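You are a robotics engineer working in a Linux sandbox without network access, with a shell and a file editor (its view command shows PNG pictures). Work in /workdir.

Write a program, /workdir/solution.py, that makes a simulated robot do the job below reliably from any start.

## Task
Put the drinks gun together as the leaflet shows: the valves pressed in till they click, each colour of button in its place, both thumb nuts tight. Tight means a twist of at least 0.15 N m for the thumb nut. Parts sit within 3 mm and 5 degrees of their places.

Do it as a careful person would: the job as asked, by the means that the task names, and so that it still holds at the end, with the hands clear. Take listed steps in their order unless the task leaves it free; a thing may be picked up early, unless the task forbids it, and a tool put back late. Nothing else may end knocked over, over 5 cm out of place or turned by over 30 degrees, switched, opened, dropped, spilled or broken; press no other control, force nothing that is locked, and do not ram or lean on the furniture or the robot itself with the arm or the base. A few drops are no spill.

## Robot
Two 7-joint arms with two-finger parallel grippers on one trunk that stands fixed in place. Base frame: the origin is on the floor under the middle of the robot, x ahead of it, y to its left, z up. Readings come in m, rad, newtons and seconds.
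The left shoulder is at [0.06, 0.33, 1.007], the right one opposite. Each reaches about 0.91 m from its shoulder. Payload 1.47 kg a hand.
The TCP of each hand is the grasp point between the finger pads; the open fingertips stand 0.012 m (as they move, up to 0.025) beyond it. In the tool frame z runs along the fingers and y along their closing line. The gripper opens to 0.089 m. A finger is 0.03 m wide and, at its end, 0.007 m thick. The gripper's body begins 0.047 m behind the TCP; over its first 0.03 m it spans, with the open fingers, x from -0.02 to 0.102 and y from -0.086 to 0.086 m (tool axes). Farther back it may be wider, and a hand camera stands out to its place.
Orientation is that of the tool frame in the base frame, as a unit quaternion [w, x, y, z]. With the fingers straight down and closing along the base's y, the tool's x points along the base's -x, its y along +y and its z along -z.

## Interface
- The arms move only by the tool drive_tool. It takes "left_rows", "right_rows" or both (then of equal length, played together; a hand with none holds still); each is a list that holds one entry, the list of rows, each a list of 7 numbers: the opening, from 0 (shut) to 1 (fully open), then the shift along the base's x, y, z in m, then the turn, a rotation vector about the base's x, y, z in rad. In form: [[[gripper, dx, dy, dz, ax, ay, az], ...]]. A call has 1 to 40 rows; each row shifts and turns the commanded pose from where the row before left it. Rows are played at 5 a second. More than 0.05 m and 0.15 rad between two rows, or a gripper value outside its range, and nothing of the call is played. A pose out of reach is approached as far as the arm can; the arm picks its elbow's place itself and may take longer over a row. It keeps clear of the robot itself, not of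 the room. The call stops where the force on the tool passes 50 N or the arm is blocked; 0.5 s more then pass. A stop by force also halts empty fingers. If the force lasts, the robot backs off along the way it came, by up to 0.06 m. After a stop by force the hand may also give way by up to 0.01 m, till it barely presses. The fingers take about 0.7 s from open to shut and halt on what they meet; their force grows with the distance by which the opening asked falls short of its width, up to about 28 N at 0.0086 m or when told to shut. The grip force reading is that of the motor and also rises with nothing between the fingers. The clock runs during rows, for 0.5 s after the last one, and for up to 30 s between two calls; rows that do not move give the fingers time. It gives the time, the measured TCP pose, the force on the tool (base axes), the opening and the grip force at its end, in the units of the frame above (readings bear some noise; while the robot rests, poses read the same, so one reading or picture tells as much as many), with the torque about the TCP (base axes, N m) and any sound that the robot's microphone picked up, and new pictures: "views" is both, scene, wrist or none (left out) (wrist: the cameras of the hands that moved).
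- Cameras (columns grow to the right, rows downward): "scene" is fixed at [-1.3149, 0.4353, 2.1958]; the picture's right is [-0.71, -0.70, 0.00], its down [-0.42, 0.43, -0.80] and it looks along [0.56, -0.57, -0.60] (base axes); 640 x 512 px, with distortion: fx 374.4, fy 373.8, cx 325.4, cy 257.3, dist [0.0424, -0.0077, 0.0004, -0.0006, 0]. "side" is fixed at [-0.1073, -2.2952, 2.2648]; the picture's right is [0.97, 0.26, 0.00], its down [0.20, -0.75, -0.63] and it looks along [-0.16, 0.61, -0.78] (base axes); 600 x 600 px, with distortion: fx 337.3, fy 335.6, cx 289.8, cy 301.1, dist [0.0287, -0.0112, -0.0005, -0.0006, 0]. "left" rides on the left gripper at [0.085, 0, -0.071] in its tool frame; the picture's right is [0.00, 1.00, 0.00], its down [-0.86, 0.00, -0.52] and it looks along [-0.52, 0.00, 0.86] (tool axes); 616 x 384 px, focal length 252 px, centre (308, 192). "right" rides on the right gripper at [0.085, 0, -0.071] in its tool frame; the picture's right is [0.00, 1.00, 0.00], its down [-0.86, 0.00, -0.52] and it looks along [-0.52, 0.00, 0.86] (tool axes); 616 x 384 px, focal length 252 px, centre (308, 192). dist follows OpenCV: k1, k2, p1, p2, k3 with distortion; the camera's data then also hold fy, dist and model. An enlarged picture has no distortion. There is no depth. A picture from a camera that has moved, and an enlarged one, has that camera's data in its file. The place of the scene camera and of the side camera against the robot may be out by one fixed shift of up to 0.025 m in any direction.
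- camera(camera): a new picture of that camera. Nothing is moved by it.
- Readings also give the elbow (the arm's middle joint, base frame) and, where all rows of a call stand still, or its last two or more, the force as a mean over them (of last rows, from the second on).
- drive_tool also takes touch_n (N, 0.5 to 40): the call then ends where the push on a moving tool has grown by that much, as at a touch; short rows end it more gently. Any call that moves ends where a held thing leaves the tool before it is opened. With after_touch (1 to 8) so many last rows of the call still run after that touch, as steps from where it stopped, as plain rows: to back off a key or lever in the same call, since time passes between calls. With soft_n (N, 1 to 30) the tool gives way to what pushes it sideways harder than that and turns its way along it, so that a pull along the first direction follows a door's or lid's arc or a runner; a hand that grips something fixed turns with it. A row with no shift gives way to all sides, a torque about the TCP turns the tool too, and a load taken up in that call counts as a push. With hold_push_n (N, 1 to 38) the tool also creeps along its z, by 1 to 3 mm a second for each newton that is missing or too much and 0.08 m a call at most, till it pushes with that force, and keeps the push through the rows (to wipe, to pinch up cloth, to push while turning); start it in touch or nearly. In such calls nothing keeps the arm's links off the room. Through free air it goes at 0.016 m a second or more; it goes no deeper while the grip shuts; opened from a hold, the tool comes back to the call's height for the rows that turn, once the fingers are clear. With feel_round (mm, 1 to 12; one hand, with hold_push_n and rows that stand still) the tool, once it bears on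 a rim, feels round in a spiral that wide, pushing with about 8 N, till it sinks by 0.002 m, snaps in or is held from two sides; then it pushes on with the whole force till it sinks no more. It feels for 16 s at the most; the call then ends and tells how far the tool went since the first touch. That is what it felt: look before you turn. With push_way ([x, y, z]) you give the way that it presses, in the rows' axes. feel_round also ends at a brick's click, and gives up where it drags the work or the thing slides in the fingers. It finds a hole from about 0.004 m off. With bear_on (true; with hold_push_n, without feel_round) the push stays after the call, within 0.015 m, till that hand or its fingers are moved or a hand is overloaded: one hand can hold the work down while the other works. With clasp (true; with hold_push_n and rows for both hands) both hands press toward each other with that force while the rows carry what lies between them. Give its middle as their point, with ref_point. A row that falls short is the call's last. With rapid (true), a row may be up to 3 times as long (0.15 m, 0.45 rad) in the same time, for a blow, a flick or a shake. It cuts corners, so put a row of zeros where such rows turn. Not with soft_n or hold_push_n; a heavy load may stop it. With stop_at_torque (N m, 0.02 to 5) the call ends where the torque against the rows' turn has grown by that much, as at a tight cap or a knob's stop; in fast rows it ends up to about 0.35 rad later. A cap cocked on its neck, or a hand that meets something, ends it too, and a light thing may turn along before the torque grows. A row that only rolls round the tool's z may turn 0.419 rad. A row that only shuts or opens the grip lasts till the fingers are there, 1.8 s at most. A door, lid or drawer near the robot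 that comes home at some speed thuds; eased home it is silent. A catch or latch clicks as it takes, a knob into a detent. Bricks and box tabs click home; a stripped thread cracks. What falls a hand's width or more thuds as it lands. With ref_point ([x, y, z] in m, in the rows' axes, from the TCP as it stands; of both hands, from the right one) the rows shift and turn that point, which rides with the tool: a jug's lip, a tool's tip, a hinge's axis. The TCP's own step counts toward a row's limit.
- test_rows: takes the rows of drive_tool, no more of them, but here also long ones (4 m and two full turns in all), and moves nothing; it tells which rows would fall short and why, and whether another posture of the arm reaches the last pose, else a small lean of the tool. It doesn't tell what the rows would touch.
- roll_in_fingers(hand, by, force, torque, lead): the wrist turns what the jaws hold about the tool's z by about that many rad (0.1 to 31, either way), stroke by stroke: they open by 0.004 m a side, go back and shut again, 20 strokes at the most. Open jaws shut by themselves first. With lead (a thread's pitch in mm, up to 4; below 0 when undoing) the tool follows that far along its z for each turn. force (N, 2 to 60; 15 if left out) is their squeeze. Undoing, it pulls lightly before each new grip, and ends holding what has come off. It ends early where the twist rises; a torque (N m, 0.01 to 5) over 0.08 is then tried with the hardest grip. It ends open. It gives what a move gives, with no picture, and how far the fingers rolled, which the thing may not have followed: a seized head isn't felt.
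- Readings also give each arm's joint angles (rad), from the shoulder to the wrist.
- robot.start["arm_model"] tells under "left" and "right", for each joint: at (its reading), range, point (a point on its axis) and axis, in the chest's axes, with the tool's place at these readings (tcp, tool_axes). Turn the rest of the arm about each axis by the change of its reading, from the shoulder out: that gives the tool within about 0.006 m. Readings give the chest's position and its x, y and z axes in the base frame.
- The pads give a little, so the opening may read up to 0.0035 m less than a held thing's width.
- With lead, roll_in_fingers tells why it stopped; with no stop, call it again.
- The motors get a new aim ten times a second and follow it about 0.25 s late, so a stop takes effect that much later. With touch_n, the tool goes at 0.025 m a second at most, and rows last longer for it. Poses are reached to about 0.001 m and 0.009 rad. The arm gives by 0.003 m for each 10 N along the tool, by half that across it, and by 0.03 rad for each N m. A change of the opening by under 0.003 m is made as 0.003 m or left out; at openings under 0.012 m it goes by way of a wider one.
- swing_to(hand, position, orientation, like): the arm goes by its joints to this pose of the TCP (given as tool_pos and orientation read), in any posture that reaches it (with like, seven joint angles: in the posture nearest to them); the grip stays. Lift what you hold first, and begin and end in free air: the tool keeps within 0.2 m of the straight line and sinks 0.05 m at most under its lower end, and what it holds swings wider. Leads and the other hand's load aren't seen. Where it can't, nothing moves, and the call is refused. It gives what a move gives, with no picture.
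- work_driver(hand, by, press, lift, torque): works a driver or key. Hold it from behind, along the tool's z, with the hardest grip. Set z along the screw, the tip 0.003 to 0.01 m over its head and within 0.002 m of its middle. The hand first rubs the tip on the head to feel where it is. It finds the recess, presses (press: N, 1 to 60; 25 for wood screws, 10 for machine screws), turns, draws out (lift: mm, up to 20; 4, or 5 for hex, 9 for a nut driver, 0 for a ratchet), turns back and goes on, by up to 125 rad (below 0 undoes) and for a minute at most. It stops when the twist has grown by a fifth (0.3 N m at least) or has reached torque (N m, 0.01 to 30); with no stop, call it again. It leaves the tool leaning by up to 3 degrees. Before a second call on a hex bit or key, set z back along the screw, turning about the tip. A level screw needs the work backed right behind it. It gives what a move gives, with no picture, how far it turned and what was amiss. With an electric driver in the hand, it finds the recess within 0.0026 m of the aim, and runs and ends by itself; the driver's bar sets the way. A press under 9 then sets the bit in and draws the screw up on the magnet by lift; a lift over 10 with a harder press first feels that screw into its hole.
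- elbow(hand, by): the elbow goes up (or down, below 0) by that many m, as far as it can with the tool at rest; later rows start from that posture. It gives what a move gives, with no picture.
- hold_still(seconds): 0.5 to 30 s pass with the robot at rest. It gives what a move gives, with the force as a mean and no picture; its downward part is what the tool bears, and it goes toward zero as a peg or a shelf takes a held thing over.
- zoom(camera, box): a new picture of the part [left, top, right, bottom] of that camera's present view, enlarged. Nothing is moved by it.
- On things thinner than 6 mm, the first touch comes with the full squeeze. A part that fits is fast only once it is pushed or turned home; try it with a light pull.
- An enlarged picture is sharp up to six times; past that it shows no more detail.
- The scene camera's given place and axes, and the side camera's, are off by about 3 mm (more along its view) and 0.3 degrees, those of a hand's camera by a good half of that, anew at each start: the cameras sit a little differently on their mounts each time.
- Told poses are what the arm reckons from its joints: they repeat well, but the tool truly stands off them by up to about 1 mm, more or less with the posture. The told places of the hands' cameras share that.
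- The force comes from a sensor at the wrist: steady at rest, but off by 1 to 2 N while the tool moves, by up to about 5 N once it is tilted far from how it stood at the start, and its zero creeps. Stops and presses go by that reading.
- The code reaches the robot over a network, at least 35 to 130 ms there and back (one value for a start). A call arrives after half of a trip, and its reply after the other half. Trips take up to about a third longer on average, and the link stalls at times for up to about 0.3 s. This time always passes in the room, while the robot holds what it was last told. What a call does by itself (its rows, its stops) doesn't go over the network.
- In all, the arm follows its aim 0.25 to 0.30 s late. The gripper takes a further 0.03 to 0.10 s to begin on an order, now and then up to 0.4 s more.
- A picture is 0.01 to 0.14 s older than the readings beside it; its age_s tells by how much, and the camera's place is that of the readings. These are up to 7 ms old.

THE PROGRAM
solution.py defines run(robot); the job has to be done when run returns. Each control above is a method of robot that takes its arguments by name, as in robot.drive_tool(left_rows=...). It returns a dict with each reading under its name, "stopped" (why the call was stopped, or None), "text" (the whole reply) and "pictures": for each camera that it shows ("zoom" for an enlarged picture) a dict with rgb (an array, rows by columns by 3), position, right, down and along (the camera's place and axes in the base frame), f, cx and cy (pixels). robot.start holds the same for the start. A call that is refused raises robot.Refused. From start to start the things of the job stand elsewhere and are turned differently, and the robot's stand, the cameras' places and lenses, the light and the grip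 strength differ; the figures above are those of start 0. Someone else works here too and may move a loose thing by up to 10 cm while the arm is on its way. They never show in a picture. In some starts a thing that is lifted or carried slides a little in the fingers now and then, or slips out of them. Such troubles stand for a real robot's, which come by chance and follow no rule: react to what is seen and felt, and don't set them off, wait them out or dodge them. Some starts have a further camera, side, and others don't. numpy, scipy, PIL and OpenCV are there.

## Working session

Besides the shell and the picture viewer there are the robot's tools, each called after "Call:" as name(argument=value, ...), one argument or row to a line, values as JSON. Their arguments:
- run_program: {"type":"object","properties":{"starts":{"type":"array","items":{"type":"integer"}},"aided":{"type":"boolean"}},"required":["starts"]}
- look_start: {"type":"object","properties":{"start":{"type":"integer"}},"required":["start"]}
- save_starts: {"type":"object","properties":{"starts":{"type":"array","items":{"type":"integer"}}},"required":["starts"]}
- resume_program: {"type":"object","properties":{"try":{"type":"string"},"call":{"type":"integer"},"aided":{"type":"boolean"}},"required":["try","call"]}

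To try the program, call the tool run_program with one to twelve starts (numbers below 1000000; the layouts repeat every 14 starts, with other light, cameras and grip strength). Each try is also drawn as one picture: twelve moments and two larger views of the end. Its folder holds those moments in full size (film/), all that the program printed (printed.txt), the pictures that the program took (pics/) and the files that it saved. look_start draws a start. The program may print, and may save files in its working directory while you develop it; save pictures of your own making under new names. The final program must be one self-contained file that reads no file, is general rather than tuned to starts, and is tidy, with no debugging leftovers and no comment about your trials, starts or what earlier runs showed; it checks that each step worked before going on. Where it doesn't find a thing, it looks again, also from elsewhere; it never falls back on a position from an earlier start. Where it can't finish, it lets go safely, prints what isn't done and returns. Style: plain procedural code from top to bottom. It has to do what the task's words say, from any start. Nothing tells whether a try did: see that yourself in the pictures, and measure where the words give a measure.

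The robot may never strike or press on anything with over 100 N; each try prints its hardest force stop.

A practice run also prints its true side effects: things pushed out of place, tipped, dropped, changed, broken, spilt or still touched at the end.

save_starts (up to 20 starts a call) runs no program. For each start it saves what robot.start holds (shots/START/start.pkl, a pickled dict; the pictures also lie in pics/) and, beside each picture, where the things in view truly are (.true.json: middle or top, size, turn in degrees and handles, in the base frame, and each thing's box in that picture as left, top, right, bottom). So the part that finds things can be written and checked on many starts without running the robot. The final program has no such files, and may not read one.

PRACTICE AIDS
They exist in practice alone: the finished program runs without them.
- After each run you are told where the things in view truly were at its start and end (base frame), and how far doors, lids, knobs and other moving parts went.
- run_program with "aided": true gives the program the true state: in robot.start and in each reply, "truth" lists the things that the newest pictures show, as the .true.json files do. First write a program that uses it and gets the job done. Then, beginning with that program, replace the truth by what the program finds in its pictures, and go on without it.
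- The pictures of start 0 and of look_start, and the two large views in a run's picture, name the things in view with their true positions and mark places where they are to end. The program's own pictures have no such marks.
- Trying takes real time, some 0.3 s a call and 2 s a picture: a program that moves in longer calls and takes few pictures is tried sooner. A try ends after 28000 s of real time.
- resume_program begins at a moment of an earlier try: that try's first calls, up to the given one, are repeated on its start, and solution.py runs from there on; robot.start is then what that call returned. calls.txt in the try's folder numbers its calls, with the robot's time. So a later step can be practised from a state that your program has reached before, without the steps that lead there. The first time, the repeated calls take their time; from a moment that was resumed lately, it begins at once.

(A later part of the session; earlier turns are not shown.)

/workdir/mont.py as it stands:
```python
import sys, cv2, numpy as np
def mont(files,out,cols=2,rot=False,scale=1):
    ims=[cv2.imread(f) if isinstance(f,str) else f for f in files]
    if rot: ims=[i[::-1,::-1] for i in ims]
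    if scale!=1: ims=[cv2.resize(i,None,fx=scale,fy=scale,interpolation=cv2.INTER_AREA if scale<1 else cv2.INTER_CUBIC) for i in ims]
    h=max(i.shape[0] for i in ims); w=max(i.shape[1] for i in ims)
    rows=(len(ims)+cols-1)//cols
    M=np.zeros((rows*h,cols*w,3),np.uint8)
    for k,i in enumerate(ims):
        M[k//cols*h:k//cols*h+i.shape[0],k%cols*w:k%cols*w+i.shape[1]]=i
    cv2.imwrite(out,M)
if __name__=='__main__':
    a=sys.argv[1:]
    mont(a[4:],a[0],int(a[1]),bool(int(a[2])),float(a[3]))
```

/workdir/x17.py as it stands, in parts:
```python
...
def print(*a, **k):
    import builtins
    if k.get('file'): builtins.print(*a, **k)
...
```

Call:
run_program(
  starts=[52,53,54,55,56,57,58,59,60,61,62,63],
)

```text
start 52: the program ran to its end; ended at 1063 s after 795 calls; force stops 0; side effects: none; picture: runs/034_start52/film.png
truly, at the start (base frame, m): red button middle [0.636, -0.136, 0.738], turned -111.0 degrees; yellow button middle [0.51, -0.053, 0.738], turned -83.0 degrees; green button middle [0.602, -0.043, 0.738], turned -57.0 degrees; orange button middle [0.529, -0.159, 0.738], turned -63.0 degrees; white button middle [0.644, -0.076, 0.738], turned -103.0 degrees; blue button middle [0.677, -0.201, 0.738], turned -90.0 degrees; retainer plate middle [0.774, 0.114, 0.744], turned -92.0 degrees; face plate middle [0.759, -0.088, 0.747], turned -101.0 degrees; valve cartridge middle [0.614, 0.178, 0.749], turned -82.0 degrees; valve cartridge middle [0.62, 0.137, 0.749], turned -82.0 degrees; valve cartridge middle [0.626, 0.095, 0.749], turned -82.0 degrees; valve cartridge middle [0.656, 0.184, 0.749], turned -82.0 degrees; valve cartridge middle [0.662, 0.143, 0.749], turned -82.0 degrees; valve cartridge middle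 [0.668, 0.101, 0.749], turned -82.0 degrees; thumb nut middle [0.767, 0.243, 0.741], turned -88.0 degrees; thumb nut middle [0.723, -0.191, 0.741], turned -85.0 degrees
truly, at the end (base frame, m): red button middle [0.78, 0.027, 0.82], turned -87.0 degrees; yellow button middle [0.78, 0.002, 0.82], turned -101.0 degrees; green button middle [0.755, 0.028, 0.82], turned -82.0 degrees; orange button middle [0.755, 0.003, 0.819], turned -90.0 degrees; white button middle [0.731, 0.028, 0.82], turned -84.0 degrees; blue button middle [0.73, 0.003, 0.819], turned -99.0 degrees; retainer plate middle [0.755, 0.014, 0.806], turned -90.0 degrees; face plate middle [0.755, 0.015, 0.814], turned -90.0 degrees; valve cartridge middle [0.78, 0.027, 0.804], turned -82.0 degrees; valve cartridge middle [0.78, 0.002, 0.804], turned -97.0 degrees; valve cartridge middle [0.755, 0.027, 0.804], turned -82.0 degrees; valve cartridge middle [0.755, 0.002, 0.803], turned -114.0 degrees; valve cartridge middle [0.73, 0.027, 0.804], turned -83.0 degrees; valve cartridge middle [0.73, 0.002, 0.803], turned -97.0 degrees; thumb nut middle [0.806, 0.014, 0.83], turned 148.0 degrees; thumb nut middle [0.704, 0.015, 0.83], turned 20.0 degrees
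red button: it is no longer where it was seen
nut: the part slipped out of the fingers
nut: the part slipped out of the fingers
nut: swing_to was refused: it found no way there; nothing moved
nut: the fingers met something on their way to it
The drinks gun is put together.

start 53: the program ran to its end; ended at 825 s after 619 calls; force stops 0; side effects: none; picture: runs/034_start53/film.png
truly, at the start (base frame, m): red button middle [0.552, -0.097, 0.738], turned -79.0 degrees; yellow button middle [0.526, -0.17, 0.738], turned -94.0 degrees; green button middle [0.518, 0.027, 0.738], turned -111.0 degrees; orange button middle [0.631, -0.196, 0.738], turned -66.0 degrees; white button middle [0.628, -0.053, 0.738], turned -95.0 degrees; blue button middle [0.586, -0.146, 0.738], turned -118.0 degrees; retainer plate middle [0.782, 0.118, 0.744], turned -77.0 degrees; face plate middle [0.756, -0.102, 0.747], turned -74.0 degrees; valve cartridge middle [0.577, 0.22, 0.749], turned -115.0 degrees; valve cartridge middle [0.559, 0.182, 0.749], turned -115.0 degrees; valve cartridge middle [0.541, 0.144, 0.749], turned -115.0 degrees; valve cartridge middle [0.615, 0.202, 0.749], turned -115.0 degrees; valve cartridge middle [0.597, 0.164, 0.749], turned -115.0 degrees; valve cartridge middle [0.579, 0.126, 0.749], turned -115.0 degrees; thumb nut middle [0.677, 0.113, 0.741], turned -98.0 degrees; thumb nut middle [0.725, -0.193, 0.741], turned -99.0 degrees
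truly, at the end (base frame, m): red button middle [0.78, 0.028, 0.82], turned -89.0 degrees; yellow button middle [0.78, 0.003, 0.82], turned -95.0 degrees; green button middle [0.755, 0.028, 0.82], turned -104.0 degrees; orange button middle [0.755, 0.003, 0.819], turned -102.0 degrees; white button middle [0.73, 0.028, 0.819], turned -102.0 degrees; blue button middle [0.73, 0.003, 0.819], turned -98.0 degrees; retainer plate middle [0.755, 0.015, 0.806], turned -90.0 degrees; face plate middle [0.755, 0.014, 0.814], turned -91.0 degrees; valve cartridge middle [0.73, 0.027, 0.803], turned -131.0 degrees; valve cartridge middle [0.755, 0.027, 0.804], turned -131.0 degrees; valve cartridge middle [0.78, 0.027, 0.804], turned -115.0 degrees; valve cartridge middle [0.73, 0.002, 0.803], turned -124.0 degrees; valve cartridge middle [0.755, 0.002, 0.803], turned -129.0 degrees; valve cartridge middle [0.78, 0.002, 0.804], turned -129.0 degrees; thumb nut middle [0.806, 0.014, 0.83], turned -115.0 degrees; thumb nut middle [0.704, 0.015, 0.83], turned -69.0 degrees
orange button: it is no longer where it was seen
nut: it would not go into its place
The drinks gun is put together.

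start 54: the program ran to its end; ended at 801 s after 575 calls; force stops 0; side effects: none; picture: runs/034_start54/film.png
truly, at the start (base frame, m): red button middle [0.679, -0.13, 0.738], turned -108.0 degrees; yellow button middle [0.54, -0.086, 0.738], turned -128.0 degrees; green button middle [0.52, -0.02, 0.738], turned -96.0 degrees; orange button middle [0.588, -0.19, 0.738], turned -110.0 degrees; white button middle [0.61, -0.063, 0.738], turned -98.0 degrees; blue button middle [0.68, -0.046, 0.738], turned -93.0 degrees; retainer plate middle [0.755, 0.115, 0.744], turned -103.0 degrees; face plate middle [0.776, -0.107, 0.747], turned -76.0 degrees; valve cartridge middle [0.54, 0.221, 0.749], turned -79.0 degrees; valve cartridge middle [0.548, 0.18, 0.749], turned -79.0 degrees; valve cartridge middle [0.556, 0.139, 0.749], turned -79.0 degrees; valve cartridge middle [0.581, 0.23, 0.749], turned -79.0 degrees; valve cartridge middle [0.589, 0.188, 0.749], turned -79.0 degrees; valve cartridge middle [0.597, 0.147, 0.749], turned -79.0 degrees; thumb nut middle [0.748, 0.216, 0.741], turned -57.0 degrees; thumb nut middle [0.754, -0.2, 0.741], turned -83.0 degrees
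truly, at the end (base frame, m): red button middle [0.78, 0.027, 0.819], turned -92.0 degrees; yellow button middle [0.779, 0.003, 0.819], turned -97.0 degrees; green button middle [0.755, 0.028, 0.819], turned -93.0 degrees; orange button middle [0.754, 0.003, 0.819], turned -103.0 degrees; white button middle [0.73, 0.028, 0.819], turned -86.0 degrees; blue button middle [0.729, 0.003, 0.819], turned -100.0 degrees; retainer plate middle [0.754, 0.014, 0.806], turned -91.0 degrees; face plate middle [0.755, 0.015, 0.814], turned -91.0 degrees; valve cartridge middle [0.78, 0.027, 0.803], turned -95.0 degrees; valve cartridge middle [0.78, 0.002, 0.803], turned -94.0 degrees; valve cartridge middle [0.755, 0.027, 0.803], turned -94.0 degrees; valve cartridge middle [0.73, 0.027, 0.803], turned -79.0 degrees; valve cartridge middle [0.73, 0.002, 0.803], turned -94.0 degrees; thumb nut middle [0.806, 0.014, 0.83], turned -88.0 degrees; thumb nut middle [0.704, 0.015, 0.83], turned -37.0 degrees; shipping label middle [0.698, 0.355, 0.805], turned -90.0 degrees
blue button: the fingers did not shut on it
The drinks gun is put together.

start 55: the program ran to its end; ended at 979 s after 716 calls; force stops 0; side effects: none; picture: runs/034_start55/film.png
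truly, at the start (base frame, m): red button middle [0.419, 0.322, 0.738], turned -83.0 degrees; yellow button middle [0.556, 0.368, 0.738], turned -37.0 degrees; green button middle [0.349, 0.376, 0.738], turned -61.0 degrees; orange button middle [0.541, 0.264, 0.738], turned -75.0 degrees; white button middle [0.518, 0.426, 0.738], turned -28.0 degrees; blue button middle [0.482, 0.324, 0.738], turned -56.0 degrees; retainer plate middle [0.459, 0.623, 0.744], turned -40.0 degrees; face plate middle [0.618, 0.455, 0.747], turned -45.0 degrees; valve cartridge middle [0.266, 0.542, 0.749], turned -42.0 degrees; valve cartridge middle [0.297, 0.514, 0.749], turned -42.0 degrees; valve cartridge middle [0.329, 0.486, 0.749], turned -42.0 degrees; valve cartridge middle [0.294, 0.573, 0.749], turned -42.0 degrees; valve cartridge middle [0.325, 0.545, 0.749], turned -42.0 degrees; valve cartridge middle [0.357, 0.517, 0.749], turned -42.0 degrees; thumb nut middle [0.299, 0.67, 0.741], turned -24.0 degrees; thumb nut middle [0.666, 0.389, 0.741], turned -40.0 degrees
truly, at the end (base frame, m): red button middle [0.532, 0.571, 0.82], turned -38.0 degrees; yellow button middle [0.549, 0.553, 0.819], turned -46.0 degrees; green button middle [0.514, 0.553, 0.819], turned -48.0 degrees; orange button middle [0.531, 0.535, 0.819], turned -50.0 degrees; white button middle [0.496, 0.535, 0.82], turned -48.0 degrees; blue button middle [0.514, 0.518, 0.82], turned -45.0 degrees; retainer plate middle [0.524, 0.544, 0.806], turned -45.0 degrees; face plate middle [0.523, 0.545, 0.814], turned -45.0 degrees; valve cartridge middle [0.532, 0.571, 0.804], turned -11.0 degrees; valve cartridge middle [0.55, 0.553, 0.803], turned -12.0 degrees; valve cartridge middle [0.514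, 0.553, 0.803], turned 3.0 degrees; valve cartridge middle [0.532, 0.535, 0.803], turned 16.0 degrees; valve cartridge middle [0.496, 0.536, 0.804], turned 3.0 degrees; valve cartridge middle [0.514, 0.518, 0.804], turned -27.0 degrees; thumb nut middle [0.559, 0.58, 0.83], turned -144.0 degrees; thumb nut middle [0.487, 0.509, 0.83], turned -28.0 degrees
nut: it is no longer where it was seen
The drinks gun is put together.

start 56: the program ran to its end; ended at 738 s after 544 calls; force stops 0; side effects: none; picture: runs/034_start56/film.png
truly, at the start (base frame, m): red button middle [0.535, -0.042, 0.738], turned -108.0 degrees; yellow button middle [0.514, -0.13, 0.738], turned -64.0 degrees; green button middle [0.626, -0.137, 0.738], turned -82.0 degrees; orange button middle [0.672, -0.19, 0.738], turned -81.0 degrees; white button middle [0.63, -0.049, 0.738], turned -108.0 degrees; blue button middle [0.564, -0.119, 0.738], turned -62.0 degrees; retainer plate middle [0.774, 0.139, 0.744], turned -87.0 degrees; face plate middle [0.744, -0.095, 0.747], turned -112.0 degrees; valve cartridge middle [0.568, 0.19, 0.749], turned -107.0 degrees; valve cartridge middle [0.556, 0.15, 0.749], turned -107.0 degrees; valve cartridge middle [0.544, 0.11, 0.749], turned -107.0 degrees; valve cartridge middle [0.609, 0.178, 0.749], turned -107.0 degrees; valve cartridge middle [0.597, 0.138, 0.749], turned -107.0 degrees; valve cartridge middle [0.584, 0.098, 0.749], turned -107.0 degrees; thumb nut middle [0.68, 0.097, 0.741], turned -66.0 degrees; thumb nut middle [0.716, -0.183, 0.741], turned -116.0 degrees
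truly, at the end (base frame, m): red button middle [0.78, 0.027, 0.819], turned -83.0 degrees; yellow button middle [0.78, 0.002, 0.819], turned -86.0 degrees; green button middle [0.755, 0.028, 0.819], turned -87.0 degrees; orange button middle [0.755, 0.003, 0.819], turned -100.0 degrees; white button middle [0.73, 0.028, 0.82], turned -162.0 degrees; blue button middle [0.73, 0.003, 0.819], turned -100.0 degrees; retainer plate middle [0.755, 0.015, 0.806], turned -91.0 degrees; face plate middle [0.755, 0.015, 0.814], turned -91.0 degrees; valve cartridge middle [0.73, 0.027, 0.804], turned -122.0 degrees; valve cartridge middle [0.755, 0.027, 0.803], turned -107.0 degrees; valve cartridge middle [0.78, 0.027, 0.803], turned -107.0 degrees; valve cartridge middle [0.73, 0.002, 0.803], turned -122.0 degrees; valve cartridge middle [0.755, 0.002, 0.803], turned -122.0 degrees; valve cartridge middle [0.78, 0.002, 0.803], turned -107.0 degrees; thumb nut middle [0.806, 0.014, 0.83], turned -82.0 degrees; thumb nut middle [0.704, 0.015, 0.83], turned -134.0 degrees
The drinks gun is put together.

start 57: the program ran to its end; ended at 736 s after 554 calls; force stops 0; side effects: none; picture: runs/034_start57/film.png
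truly, at the start (base frame, m): red button middle [0.705, -0.169, 0.738], turned -97.0 degrees; yellow button middle [0.527, -0.107, 0.738], turned -92.0 degrees; green button middle [0.517, -0.002, 0.738], turned -107.0 degrees; orange button middle [0.578, -0.195, 0.738], turned -115.0 degrees; white button middle [0.619, -0.088, 0.738], turned -60.0 degrees; blue button middle [0.564, -0.144, 0.738], turned -98.0 degrees; retainer plate middle [0.688, 0.116, 0.744], turned -80.0 degrees; face plate middle [0.734, -0.084, 0.747], turned -90.0 degrees; valve cartridge middle [0.542, 0.187, 0.749], turned -97.0 degrees; valve cartridge middle [0.537, 0.145, 0.749], turned -97.0 degrees; valve cartridge middle [0.532, 0.104, 0.749], turned -97.0 degrees; valve cartridge middle [0.583, 0.182, 0.749], turned -97.0 degrees; valve cartridge middle [0.579, 0.141, 0.749], turned -97.0 degrees; valve cartridge middle [0.574, 0.099, 0.749], turned -97.0 degrees; thumb nut middle [0.791, 0.103, 0.741], turned -96.0 degrees; thumb nut middle [0.78, -0.159, 0.741], turned -109.0 degrees
truly, at the end (base frame, m): red button middle [0.78, 0.028, 0.819], turned -94.0 degrees; yellow button middle [0.779, 0.003, 0.819], turned -95.0 degrees; green button middle [0.754, 0.027, 0.819], turned -87.0 degrees; orange button middle [0.754, 0.003, 0.819], turned -105.0 degrees; white button middle [0.729, 0.027, 0.819], turned -81.0 degrees; blue button middle [0.729, 0.003, 0.819], turned -86.0 degrees; retainer plate middle [0.754, 0.015, 0.806], turned -90.0 degrees; face plate middle [0.754, 0.015, 0.814], turned -90.0 degrees; valve cartridge middle [0.73, 0.028, 0.803], turned -111.0 degrees; valve cartridge middle [0.755, 0.027, 0.803], turned -103.0 degrees; valve cartridge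 middle [0.78, 0.027, 0.803], turned -99.0 degrees; valve cartridge middle [0.73, 0.003, 0.803], turned -113.0 degrees; valve cartridge middle [0.755, 0.002, 0.803], turned -113.0 degrees; valve cartridge middle [0.78, 0.002, 0.803], turned -96.0 degrees; thumb nut middle [0.806, 0.015, 0.83], turned -97.0 degrees; thumb nut middle [0.704, 0.015, 0.83], turned -127.0 degrees
nut: it is no longer where it was seen
The drinks gun is put together.

start 58: the program ran to its end; ended at 719 s after 536 calls; force stops 0; side effects: none; picture: runs/034_start58/film.png
truly, at the start (base frame, m): red button middle [0.649, -0.148, 0.738], turned -98.0 degrees; yellow button middle [0.566, -0.196, 0.738], turned -73.0 degrees; green button middle [0.606, -0.048, 0.738], turned -119.0 degrees; orange button middle [0.554, -0.078, 0.738], turned -68.0 degrees; white button middle [0.638, -0.108, 0.738], turned -73.0 degrees; blue button middle [0.697, -0.11, 0.738], turned -84.0 degrees; retainer plate middle [0.719, 0.118, 0.744], turned -88.0 degrees; face plate middle [0.792, -0.116, 0.747], turned -91.0 degrees; valve cartridge middle [0.528, 0.203, 0.749], turned -63.0 degrees; valve cartridge middle [0.547, 0.166, 0.749], turned -63.0 degrees; valve cartridge middle [0.566, 0.129, 0.749], turned -63.0 degrees; valve cartridge middle [0.565, 0.222, 0.749], turned -63.0 degrees; valve cartridge middle [0.584, 0.185, 0.749], turned -63.0 degrees; valve cartridge middle [0.603, 0.148, 0.749], turned -63.0 degrees; thumb nut middle [0.685, 0.235, 0.741], turned -69.0 degrees; thumb nut middle [0.811, -0.186, 0.741], turned -57.0 degrees
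truly, at the end (base frame, m): red button middle [0.78, 0.027, 0.819], turned -90.0 degrees; yellow button middle [0.78, 0.003, 0.819], turned -89.0 degrees; green button middle [0.755, 0.028, 0.82], turned -137.0 degrees; orange button middle [0.755, 0.003, 0.819], turned -91.0 degrees; white button middle [0.73, 0.028, 0.819], turned -91.0 degrees; blue button middle [0.73, 0.003, 0.819], turned -89.0 degrees; retainer plate middle [0.755, 0.014, 0.806], turned -90.0 degrees; face plate middle [0.755, 0.015, 0.814], turned -91.0 degrees; valve cartridge middle [0.755, 0.027, 0.804], turned -77.0 degrees; valve cartridge middle [0.78, 0.002, 0.803], turned -91.0 degrees; valve cartridge middle [0.78, 0.027, 0.803], turned -64.0 degrees; valve cartridge middle [0.73, 0.002, 0.803], turned -92.0 degrees; valve cartridge middle [0.73, 0.027, 0.803], turned -72.0 degrees; valve cartridge middle [0.755, 0.002, 0.803], turned -78.0 degrees; thumb nut middle [0.806, 0.014, 0.83], turned -100.0 degrees; thumb nut middle [0.704, 0.015, 0.83], turned -42.0 degrees
white button: it is no longer where it was seen
The drinks gun is put together.

start 59: the program ran to its end; ended at 993 s after 698 calls; force stops 0; side effects: none; picture: runs/034_start59/film.png
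truly, at the start (base frame, m): red button middle [0.583, -0.043, 0.738], turned -66.0 degrees; yellow button middle [0.51, -0.148, 0.738], turned -100.0 degrees; green button middle [0.653, -0.144, 0.738], turned -87.0 degrees; orange button middle [0.55, -0.12, 0.738], turned -106.0 degrees; white button middle [0.673, -0.041, 0.738], turned -73.0 degrees; blue button middle [0.601, -0.137, 0.738], turned -106.0 degrees; retainer plate middle [0.783, 0.126, 0.744], turned -82.0 degrees; face plate middle [0.772, -0.093, 0.747], turned -98.0 degrees; valve cartridge middle [0.626, 0.238, 0.749], turned -88.0 degrees; valve cartridge middle [0.628, 0.196, 0.749], turned -88.0 degrees; valve cartridge middle [0.629, 0.154, 0.749], turned -88.0 degrees; valve cartridge middle [0.668, 0.239, 0.749], turned -88.0 degrees; valve cartridge middle [0.67, 0.198, 0.749], turned -88.0 degrees; valve cartridge middle [0.671, 0.156, 0.749], turned -88.0 degrees; thumb nut middle [0.77, 0.232, 0.741], turned -78.0 degrees; thumb nut middle [0.7, -0.177, 0.741], turned -79.0 degrees
truly, at the end (base frame, m): red button middle [0.78, 0.028, 0.82], turned -84.0 degrees; yellow button middle [0.78, 0.002, 0.82], turned -99.0 degrees; green button middle [0.755, 0.028, 0.82], turned -91.0 degrees; orange button middle [0.755, 0.003, 0.82], turned -103.0 degrees; white button middle [0.73, 0.028, 0.819], turned -89.0 degrees; blue button middle [0.73, 0.003, 0.819], turned -97.0 degrees; retainer plate middle [0.754, 0.015, 0.806], turned -90.0 degrees; face plate middle [0.754, 0.015, 0.814], turned -90.0 degrees; valve cartridge middle [0.755, 0.002, 0.804], turned -103.0 degrees; valve cartridge middle [0.78, 0.002, 0.804], turned -102.0 degrees; valve cartridge middle [0.78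, 0.027, 0.804], turned -88.0 degrees; valve cartridge middle [0.73, 0.002, 0.803], turned 142.0 degrees; valve cartridge middle [0.73, 0.027, 0.803], turned -88.0 degrees; valve cartridge middle [0.755, 0.027, 0.804], turned -88.0 degrees; thumb nut middle [0.806, 0.014, 0.83], turned -153.0 degrees; thumb nut middle [0.704, 0.015, 0.83], turned -83.0 degrees
valve: the part slipped out of the fingers
valve: the part slipped out of the fingers
The drinks gun is put together.

start 60: the program ran to its end; ended at 790 s after 559 calls; force stops 0; side effects: none; picture: runs/034_start60/film.png
truly, at the start (base frame, m): red button middle [0.675, -0.13, 0.738], turned -101.0 degrees; yellow button middle [0.591, -0.173, 0.738], turned -111.0 degrees; green button middle [0.683, -0.07, 0.738], turned -80.0 degrees; orange button middle [0.526, -0.086, 0.738], turned -100.0 degrees; white button middle [0.624, -0.058, 0.738], turned -117.0 degrees; blue button middle [0.655, -0.175, 0.738], turned -74.0 degrees; retainer plate middle [0.755, 0.132, 0.744], turned -87.0 degrees; face plate middle [0.782, -0.103, 0.747], turned -74.0 degrees; valve cartridge middle [0.592, 0.213, 0.749], turned -86.0 degrees; valve cartridge middle [0.595, 0.172, 0.749], turned -86.0 degrees; valve cartridge middle [0.598, 0.13, 0.749], turned -86.0 degrees; valve cartridge middle [0.634, 0.217, 0.749], turned -86.0 degrees; valve cartridge middle [0.637, 0.175, 0.749], turned -86.0 degrees; valve cartridge middle [0.64, 0.133, 0.749], turned -86.0 degrees; thumb nut middle [0.748, 0.213, 0.741], turned -94.0 degrees; thumb nut middle [0.77, -0.195, 0.741], turned -82.0 degrees
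truly, at the end (base frame, m): red button middle [0.78, 0.027, 0.82], turned -92.0 degrees; yellow button middle [0.78, 0.002, 0.82], turned -98.0 degrees; green button middle [0.755, 0.028, 0.82], turned -96.0 degrees; orange button middle [0.754, 0.002, 0.82], turned -104.0 degrees; white button middle [0.73, 0.028, 0.82], turned -90.0 degrees; blue button middle [0.729, 0.003, 0.82], turned -106.0 degrees; retainer plate middle [0.755, 0.015, 0.806], turned -91.0 degrees; face plate middle [0.755, 0.014, 0.814], turned -91.0 degrees; valve cartridge middle [0.755, 0.002, 0.804], turned -117.0 degrees; valve cartridge middle [0.78, 0.002, 0.804], turned -100.0 degrees; valve cartridge middle [0.78, 0.027, 0.804], turned -85.0 degrees; valve cartridge middle [0.73, 0.002, 0.804], turned -97.0 degrees; valve cartridge middle [0.73, 0.027, 0.804], turned -86.0 degrees; valve cartridge middle [0.755, 0.027, 0.804], turned -86.0 degrees; thumb nut middle [0.806, 0.014, 0.83], turned -127.0 degrees; thumb nut middle [0.704, 0.015, 0.83], turned -57.0 degrees
The drinks gun is put together.

start 61: the program ran to its end; ended at 840 s after 537 calls; force stops 0; side effects: none; picture: runs/034_start61/film.png
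truly, at the start (base frame, m): red button middle [0.539, -0.062, 0.738], turned -67.0 degrees; yellow button middle [0.656, -0.143, 0.738], turned -73.0 degrees; green button middle [0.589, -0.084, 0.738], turned -102.0 degrees; orange button middle [0.524, -0.146, 0.738], turned -122.0 degrees; white button middle [0.651, -0.094, 0.738], turned -73.0 degrees; blue button middle [0.7, -0.04, 0.738], turned -95.0 degrees; retainer plate middle [0.718, 0.123, 0.744], turned -103.0 degrees; face plate middle [0.746, -0.113, 0.747], turned -90.0 degrees; valve cartridge middle [0.569, 0.199, 0.749], turned -102.0 degrees; valve cartridge middle [0.56, 0.158, 0.749], turned -102.0 degrees; valve cartridge middle [0.551, 0.116, 0.749], turned -102.0 degrees; valve cartridge middle [0.61, 0.19, 0.749], turned -102.0 degrees; valve cartridge middle [0.601, 0.149, 0.749], turned -102.0 degrees; valve cartridge middle [0.592, 0.108, 0.749], turned -102.0 degrees; thumb nut middle [0.749, 0.207, 0.741], turned -89.0 degrees; thumb nut middle [0.705, -0.186, 0.741], turned -100.0 degrees
truly, at the end (base frame, m): red button middle [0.779, 0.028, 0.82], turned -89.0 degrees; yellow button middle [0.779, 0.003, 0.819], turned -93.0 degrees; green button middle [0.755, 0.028, 0.819], turned -95.0 degrees; orange button middle [0.754, 0.002, 0.819], turned -89.0 degrees; white button middle [0.73, 0.028, 0.819], turned -86.0 degrees; blue button middle [0.62, -0.005, 0.744], turned -36.0 degrees; retainer plate middle [0.754, 0.015, 0.806], turned -90.0 degrees; face plate middle [0.746, -0.113, 0.747], turned -90.0 degrees; valve cartridge middle [0.779, 0.028, 0.804], turned -116.0 degrees; valve cartridge middle [0.78, 0.003, 0.803], turned -117.0 degrees; valve cartridge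 middle [0.754, 0.028, 0.803], turned -103.0 degrees; valve cartridge middle [0.754, 0.003, 0.803], turned -131.0 degrees; valve cartridge middle [0.729, 0.028, 0.803], turned -102.0 degrees; valve cartridge middle [0.729, 0.003, 0.803], turned -117.0 degrees; thumb nut middle [0.749, 0.207, 0.741], turned -89.0 degrees; thumb nut middle [0.705, -0.186, 0.741], turned -100.0 degrees
blue button: the part slipped out of the fingers
blue button: no hand has the room and the reach to take it and put it in
blue button: no hand has the room and the reach to take it and put it in
blue button: no hand has the room and the reach to take it and put it in
blue button: no hand has the room and the reach to take it and put it in
blue button: no hand has the room and the reach to take it and put it in
blue button: no hand has the room and the reach to take it and put it in
blue button: no hand has the room and the reach to take it and put it in
blue button: no hand has the room and the reach to take it and put it in
Stopped: the blue button could not be fitted. Not done: blue button, face plate, nut, nut.

start 62: the program ran to its end; ended at 828 s after 618 calls; force stops 0; side effects: none; picture: runs/034_start62/film.png
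truly, at the start (base frame, m): red button middle [0.54, -0.077, 0.738], turned -81.0 degrees; yellow button middle [0.562, -0.189, 0.738], turned -56.0 degrees; green button middle [0.586, -0.094, 0.738], turned -77.0 degrees; orange button middle [0.632, -0.189, 0.738], turned -69.0 degrees; white button middle [0.652, -0.096, 0.738], turned -73.0 degrees; blue button middle [0.578, -0.132, 0.738], turned -92.0 degrees; retainer plate middle [0.694, 0.118, 0.744], turned -75.0 degrees; face plate middle [0.759, -0.097, 0.747], turned -89.0 degrees; valve cartridge middle [0.522, 0.196, 0.749], turned -81.0 degrees; valve cartridge middle [0.528, 0.155, 0.749], turned -81.0 degrees; valve cartridge middle [0.535, 0.113, 0.749], turned -81.0 degrees; valve cartridge middle [0.563, 0.203, 0.749], turned -81.0 degrees; valve cartridge middle [0.57, 0.161, 0.749], turned -81.0 degrees; valve cartridge middle [0.577, 0.12, 0.749], turned -81.0 degrees; thumb nut middle [0.665, 0.206, 0.741], turned -120.0 degrees; thumb nut middle [0.756, -0.167, 0.741], turned -109.0 degrees
truly, at the end (base frame, m): red button middle [0.78, 0.027, 0.819], turned -85.0 degrees; yellow button middle [0.779, 0.002, 0.819], turned -90.0 degrees; green button middle [0.755, 0.027, 0.819], turned -89.0 degrees; orange button middle [0.754, 0.003, 0.819], turned -89.0 degrees; white button middle [0.73, 0.028, 0.819], turned -78.0 degrees; blue button middle [0.73, 0.003, 0.819], turned -93.0 degrees; retainer plate middle [0.755, 0.015, 0.806], turned -91.0 degrees; face plate middle [0.755, 0.015, 0.814], turned -91.0 degrees; valve cartridge middle [0.755, 0.002, 0.803], turned -112.0 degrees; valve cartridge middle [0.78, 0.002, 0.803], turned -116.0 degrees; valve cartridge middle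 [0.78, 0.027, 0.803], turned -81.0 degrees; valve cartridge middle [0.73, 0.002, 0.803], turned -111.0 degrees; valve cartridge middle [0.73, 0.027, 0.803], turned -80.0 degrees; valve cartridge middle [0.755, 0.027, 0.803], turned -81.0 degrees; thumb nut middle [0.806, 0.014, 0.83], turned -150.0 degrees; thumb nut middle [0.704, 0.015, 0.83], turned -130.0 degrees
nut: it would not go into its place
The drinks gun is put together.

start 63: the program ran to its end; ended at 769 s after 544 calls; force stops 0; side effects: none; picture: runs/034_start63/film.png
truly, at the start (base frame, m): red button middle [0.637, -0.132, 0.738], turned -81.0 degrees; yellow button middle [0.549, -0.162, 0.738], turned -79.0 degrees; green button middle [0.583, -0.056, 0.738], turned -95.0 degrees; orange button middle [0.754, -0.199, 0.738], turned -108.0 degrees; white button middle [0.633, -0.068, 0.738], turned -96.0 degrees; blue button middle [0.62, -0.191, 0.738], turned -101.0 degrees; retainer plate middle [0.777, 0.129, 0.744], turned -87.0 degrees; face plate middle [0.742, -0.1, 0.747], turned -101.0 degrees; valve cartridge middle [0.618, 0.251, 0.749], turned -90.0 degrees; valve cartridge middle [0.618, 0.209, 0.749], turned -90.0 degrees; valve cartridge middle [0.618, 0.167, 0.749], turned -90.0 degrees; valve cartridge middle [0.66, 0.251, 0.749], turned -90.0 degrees; valve cartridge middle [0.66, 0.209, 0.749], turned -90.0 degrees; valve cartridge middle [0.66, 0.167, 0.749], turned -90.0 degrees; thumb nut middle [0.66, 0.091, 0.741], turned -124.0 degrees; thumb nut middle [0.703, -0.185, 0.741], turned -124.0 degrees
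truly, at the end (base frame, m): red button middle [0.781, 0.027, 0.82], turned -92.0 degrees; yellow button middle [0.78, 0.002, 0.82], turned -96.0 degrees; green button middle [0.756, 0.028, 0.82], turned -94.0 degrees; orange button middle [0.755, 0.003, 0.819], turned -96.0 degrees; white button middle [0.73, 0.028, 0.819], turned -92.0 degrees; blue button middle [0.73, 0.003, 0.819], turned -96.0 degrees; retainer plate middle [0.755, 0.015, 0.806], turned -91.0 degrees; face plate middle [0.755, 0.014, 0.814], turned -91.0 degrees; valve cartridge middle [0.755, 0.002, 0.803], turned -121.0 degrees; valve cartridge middle [0.78, 0.002, 0.804], turned -106.0 degrees; valve cartridge middle [0.78, 0.027, 0.804], turned -91.0 degrees; valve cartridge middle [0.73, 0.002, 0.803], turned -91.0 degrees; valve cartridge middle [0.73, 0.027, 0.803], turned -93.0 degrees; valve cartridge middle [0.755, 0.027, 0.804], turned -92.0 degrees; thumb nut middle [0.704, 0.015, 0.83], turned -136.0 degrees; thumb nut middle [0.806, 0.014, 0.83], turned -114.0 degrees
nut: the fingers did not shut on it
The drinks gun is put together.
```

```bash
cd /workdir; ls runs/034_start61 | head; ls runs/034_start61/pics | wc -l; ls runs/034_start61/pics | tail -30 | tr '\n' ' '; grep -n -iE 'left the tool' runs/034_start61/calls.txt | head; sed -n '330,400p' runs/034_start61/calls.txt | cut -c1-130
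```

```text
calls.txt
film
film.png
pics
printed.txt
solution.py
212
541_zoom.json 541_zoom.png 544_zoom.json 544_zoom.png 547_zoom.json 547_zoom.png 552_zoom.json 552_zoom.png 555_zoom.json 555_zoom.png 558_zoom.json 558_zoom.png 561_zoom.json 561_zoom.png 564_zoom.json 564_zoom.png 567_zoom.json 567_zoom.png 572_zoom.json 572_zoom.png 575_zoom.json 575_zoom.png 578_zoom.json 578_zoom.png 581_zoom.json 581_zoom.png 584_zoom.json 584_zoom.png 587_zoom.json 587_zoom.png 330 385.4 s drive_tool
331 385.5 s zoom
332 386.7 s drive_tool
333 387.7 s drive_tool
334 389.9 s drive_tool
335 390.9 s drive_tool
336 392.2 s drive_tool
337 392.3 s test_rows
338 393.7 s drive_tool
339 393.8 s zoom
340 395.1 s drive_tool
341 397.9 s swing_to
342 397.9 s test_rows
343 409.2 s test_rows
344 412.7 s drive_tool
345 412.8 s zoom
346 413.0 s test_rows
347 413.2 s test_rows
348 417.0 s drive_tool
349 417.1 s test_rows
350 421.1 s drive_tool
351 421.2 s test_rows
352 422.6 s drive_tool
353 423.7 s drive_tool
354 426.2 s drive_tool
355 427.4 s drive_tool
356 427.5 s test_rows
357 428.9 s drive_tool
358 429.0 s zoom
359 429.2 s test_rows
360 433.2 s drive_tool
361 433.2 s zoom
362 434.3 s drive_tool
363 436.7 s drive_tool
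364 437.6 s drive_tool
365 439.6 s drive_tool
366 440.6 s test_rows
367 440.6 s test_rows
368 442.0 s drive_tool
369 442.9 s drive_tool
370 444.7 s drive_tool
371 446.1 s drive_tool
372 449.5 s swing_to
373 449.6 s test_rows
374 453.6 s drive_tool
375 453.6 s zoom
376 453.8 s test_rows
377 455.8 s drive_tool
378 455.8 s zoom
379 455.9 s test_rows
380 458.1 s drive_tool
381 458.2 s zoom
382 458.4 s test_rows
383 461.4 s drive_tool
384 461.4 s zoom
385 461.6 s test_rows
386 463.7 s drive_tool
387 463.8 s zoom
388 463.9 s test_rows
389 465.9 s drive_tool
390 465.9 s zoom
391 466.8 s test_rows
392 469.6 s drive_tool
393 469.6 s zoom
394 469.8 s test_rows
395 471.6 s drive_tool
396 471.6 s zoom
397 475.7 s test_rows
398 477.6 s drive_tool
399 477.7 s zoom
400 477.9 s test_rows
```

```bash
cd /workdir && cat dev.py x14.py; cat S; cat t16.py | head -80
```

```text
import glob, pickle, numpy as np, cv2
from mont import mont
for f in sorted(glob.glob('/workdir/src/*.py')): exec(compile(open(f).read(),f,'exec'),globals())
def draw(pic,model,col=(0,255,0),im=None,s=1):
    if im is None:
        im=np.clip(pic['rgb']*(220/np.percentile(pic['rgb'],99.5)),0,255).astype(np.uint8)[:,:,::-1].copy()
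        if s!=1: im=cv2.resize(im,None,fx=s,fy=s,interpolation=cv2.INTER_CUBIC)
    for u,v in project(pic,model[:,:3]):
        cv2.circle(im,(int(((u+.5)*s-.5)*16),int(((v+.5)*s-.5)*16)),10,col,-1,cv2.LINE_AA,4)
    return im
state['told_mount']={'left':np.array([84.25,0.43,-70.88])*MM,'right':np.array([86.57,1.16,-70.34])*MM}
state['mount']=dict(state['told_mount']); state['sag']={'left':0.0,'right':0.0}; state['mishaps']=[]
def prep(raw,h,opening=0.0887):
    p=prepared(raw,h); p['opening']=opening; return p
def calib(d,h):
    state['mount'][h]=state['told_mount'][h]
    p=prep(d[h+'_fingers'],h)
    sh,_,v=fit_edges([(p,moved(finger_model(),p["tcp"],p["tool"]))],p['tcp'],[slide(a,0.006) for a in p['tool'].T],step=0.8*MM)
    state['mount'][h]=state['told_mount'][h]-p['tool'].T@sh
    return v
E3=np.eye(3)
def log(*a): print(*[round(float(x), 3) if isinstance(x, (float, np.floating)) else x for x in a])
np.set_printoptions(precision=2, suppress=True, linewidth=200)
def lastrun(s=''):
    return sorted(glob.glob(f'/workdir/runs/*start{s}' if s!='' else '/workdir/runs/*'))[-1]
def getpic(run,n,restore=False):
    d=pickle.load(open(f'{run}/p{n:04d}.pkl','rb')); d['rgb']=cv2.imdecode(d['png'],1).astype(np.float32)
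    if restore: state.update(d['state'])
    return d
def allpics(run): return [int(f[-8:-4]) for f in sorted(glob.glob(run+'/p????.pkl'))]
def bgr(p,n=None):
    im=np.clip(p['rgb']*(230/np.percentile(p['rgb'],99.5)),0,255).astype(np.uint8)[:,:,::-1].copy()
    cv2.putText(im,str(p.get('n','')),(5,22),0,0.8,(0,255,255),2); return im
import json
def truth_of(start):
    T={}
    for f in glob.glob(f'/workdir/shots/{start%14}/pics/*.true.json'):
        for t in json.load(open(f))['things']: T[t['name']+str(t['centre'])]=t
    return list(T.values())
def strays(run):
    import re
    out={}
    for l in open(run+'/log.txt'):
        m=re.match(r'\[(\d+)\] STRAY (.*) \[(.*)\] (\S+) (\S+)',l)
        if m: out.setdefault((m[2],m[3],float(m[4]),float(m[5])),[]).append(int(m[1]))
    return [dict(name=k[0].replace('valve cartridge','valve').replace('thumb nut','nut'),kind='button' if 'button' in k[0] else 'nut' if 'nut' in k[0] else 'valve',c=np.array(eval(k[1])),tilt=k[2],yaw=k[3],pics=v) for k,v in out.items()]
def fixold():
    for k,v in state['fixtures'].items():
        state['fixtures'][k]=[b if len(b)==8 else b[:6]+[0.0]+b[6:] for b in v]
# stress test: let go of parts at a random moment after the lift
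_rng = np.random.default_rng()
_timer = [None]; _done = set()
P_DROP = {'valve': 0.17, 'button': 0.4, 'nut': 0.7, 'retainer': 0.7, 'face plate': 0.7}
_play, _take = play, take
def print(*a, **k):
    import builtins
    if k.get('file'): builtins.print(*a, **k)
def take(part, plan):
    _timer[0] = None
    _take(part, plan)
    key = len(state['built']), part['name']
    if key not in _done:
        _done.add(key)
        if _rng.random() < P_DROP[part['kind']]: _timer[0] = int(_rng.integers(0, 17))
def play(hand, rows, **options):
    if _timer[0] is not None and state['held'] and state['jaws'][hand] == 0:
        if _timer[0] < len(rows):
            k = _timer[0]; _timer[0] = None
            w = (state['held']['width'] + 0.004) / FULL_OPENING
            rows = [list(r) for r in rows][:k + 3] + [row(hand)] * 3
            for r in rows[k:k + 3]: r[0] = w
            rows = rows[:40]
            log('DROP', state['held']['name'], k, len(rows))
            _play(hand, rows, **options)
            raise Trouble('dropped')
        _timer[0] -= len(rows)
    return _play(hand, rows, **options)
_fetch, _loose_part = fetch, loose_part
_none = [0]
class Skip(Exception): pass
def _count(t):
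    if 'no hand' in str(t) or 'nowhere' in str(t):
        _pk.dump({k: v for k, v in state.items() if k not in ('robot', 'first_views')}, open(f'hard{_N[0]}.pkl', 'wb'))
        _none[0] += 1
        if _none[0] >= 2: raise Skip()
def fetch(part, seats):
    try:
        return _fetch(part, seats)
    except Trouble as t:
        _count(t); raise
def loose_part(name):
    try:
        return _loose_part(name)
    except Trouble as t:
        _count(t); raise
def run(robot):
    import builtins
    steps = [("valve", [bore]) for bore in BORES] + [("retainer", [np.zeros(3)])]
    steps += [(f"{colour} button", [bore]) for colour, bore in zip(LEAFLET_COLOURS, BORES)]
    steps += [("face plate", [np.zeros(3)]), ("nut", STUDS), ("nut", STUDS)]
    begin(robot)
    state["wanted"] = [name for name, _ in steps]
    find_gun(); state["gun"] = raised(state["gun"], feel_handle(state["working"])); survey_kit(); checkpoint("b0")
    for name, places in steps:
        _none[0] = 0
        if name == 'valve': places = [BORES[len(state['built'])]]
        if kind_of(name) == 'button' and not any(k == 'valve' and np.allclose(s[:2], places[0][:2]) for k, s in state['built']):
            state['wanted'].remove(name); continue
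        try:
            install(name, places)
        except (Trouble, Skip) as t:
            builtins.print('FAILED', name, _N[0]); log('FAILED', name)
            if name in PLATES: break
            state['wanted'].remove(name)
            for p in state['loose']:
                if p['name'] == name and 'sure' in p: p['name'] = 'white button' if name != 'valve' and False else p['name']
            if name == 'valve' and any(p['name'] == name and 'sure' in p for p in state['loose']): state['loose'] = [p for p in state['loose'] if not (p['name'] == name and 'sure' in p)]
    stand_clear()
#!/bin/bash
# S rundir... : stray summary
for r in "$@"; do echo == $r; ./L $r | grep -E "DROP|TROUBLE|REGRIP|SWEEP|locate|FAILED" | awk '!/locate/ || $(NF-3)>0.38' | sed -E 's/(locate [a-z ]+)\[[^]]*\] /\1/' | cut -c1-150; done
from dev import *
for n in (333,362):
    p=getpic('runs/026_start39',n,True)
    for nm,b in zip(LEAFLET_COLOURS[:4],BORES):
        pts=disc(on_gun(b)+24*MM*UP,6.5*MM)
        h,s,v=cv2.cvtColor(np.float32([colours_at(p,pts)]),cv2.COLOR_RGB2HSV)[0].T
        print(n,nm,np.median(h),np.median(s),np.median(v),np.mean(sample(likeness(p,nm+' button'),project(p,pts))))
    print([(round(float(a),2),np.round(b*1000)) for a,b,_ in colour_spots(p,p,'orange button')])
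    print(np.median(p['rgb']/greyed(p).clip(1e-3),axis=(0,1)))
```

```bash
cd /workdir && python3 - <<'EOF'
import glob,cv2,numpy as np
fs=sorted(glob.glob('runs/034_start61/pics/*_zoom.png'))
fs=[f for f in fs if 355<=int(f.split('/')[-1][:3])<=402]
ims=[]
for f in fs[:12]:
    im=cv2.resize(cv2.imread(f),(616,384),interpolation=cv2.INTER_AREA); cv2.putText(im,f.split('/')[-1][:3],(5,22),0,0.8,(0,255,255),2); ims.append(im)
while len(ims)%3: ims.append(ims[0]*0)
cv2.imwrite('pics/m.png',np.vstack([np.hstack(ims[i:i+3]) for i in range(0,len(ims),3)]))
print(fs)
EOF
```

```text
['runs/034_start61/pics/361_zoom.png', 'runs/034_start61/pics/365_zoom.png', 'runs/034_start61/pics/372_zoom.png', 'runs/034_start61/pics/381_zoom.png', 'runs/034_start61/pics/388_zoom.png', 'runs/034_start61/pics/401_zoom.png']
```

View /workdir/pics/m.png

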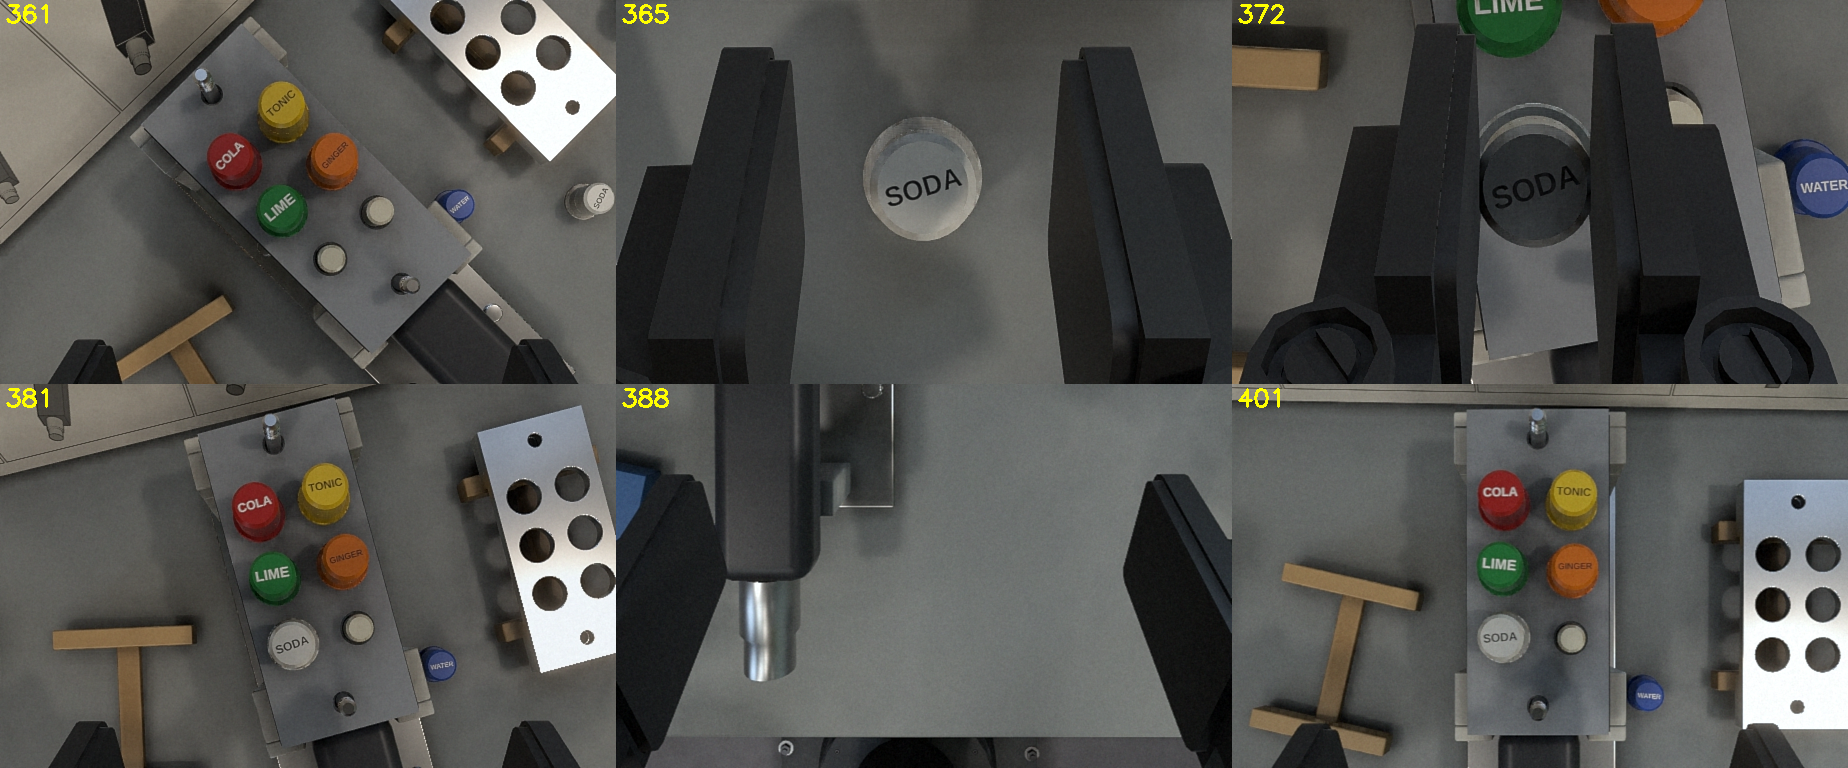

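```bash
cd /workdir && python3 - <<'EOF'
import glob,cv2,numpy as np
fs=sorted(glob.glob('runs/034_start61/pics/*_zoom.png'))
fs=[f for f in fs if 402<=int(f.split('/')[-1][:3])]
ims=[]
for f in fs[:12]:
    im=cv2.resize(cv2.imread(f),(616,384),interpolation=cv2.INTER_AREA); cv2.putText(im,f.split('/')[-1][:3],(5,22),0,0.8,(0,255,255),2); ims.append(im)
while len(ims)%3: ims.append(ims[0]*0)
cv2.imwrite('pics/m.png',np.vstack([np.hstack(ims[i:i+3]) for i in range(0,len(ims),3)]))
EOF
ls runs/*/hard*.pkl 2>/dev/null | wc -l; ls runs/*/hard*.pkl
```

```text
47
runs/027_start10/hard211.pkl
runs/027_start10/hard359.pkl
runs/027_start12/hard554.pkl
runs/027_start12/hard704.pkl
runs/027_start3/hard434.pkl
runs/027_start3/hard582.pkl
runs/027_start8/hard352.pkl
runs/027_start8/hard506.pkl
runs/028_start6/hard657.pkl
runs/028_start6/hard677.pkl
runs/031_start0/hard262.pkl
runs/031_start0/hard287.pkl
runs/031_start1/hard159.pkl
runs/031_start1/hard172.pkl
runs/031_start1/hard84.pkl
runs/031_start1/hard97.pkl
runs/031_start11/hard84.pkl
runs/031_start3/hard257.pkl
runs/031_start3/hard270.pkl
runs/031_start4/hard112.pkl
runs/031_start4/hard125.pkl
runs/031_start4/hard189.pkl
runs/031_start4/hard341.pkl
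runs/031_start4/hard84.pkl
runs/031_start5/hard169.pkl
runs/031_start5/hard241.pkl
runs/031_start5/hard254.pkl
runs/031_start5/hard405.pkl
runs/031_start5/hard430.pkl
runs/031_start5/hard443.pkl
runs/031_start6/hard72.pkl
runs/032_start13/hard157.pkl
runs/032_start13/hard170.pkl
runs/032_start13/hard81.pkl
runs/032_start13/hard99.pkl
runs/032_start3/hard151.pkl
runs/032_start3/hard176.pkl
runs/032_start3/hard89.pkl
runs/032_start4/hard100.pkl
runs/032_start4/hard72.pkl
runs/032_start5/hard244.pkl
runs/032_start5/hard269.pkl
runs/032_start5/hard282.pkl
runs/032_start5/hard72.pkl
runs/032_start9/hard238.pkl
runs/032_start9/hard263.pkl
runs/032_start9/hard424.pkl
```

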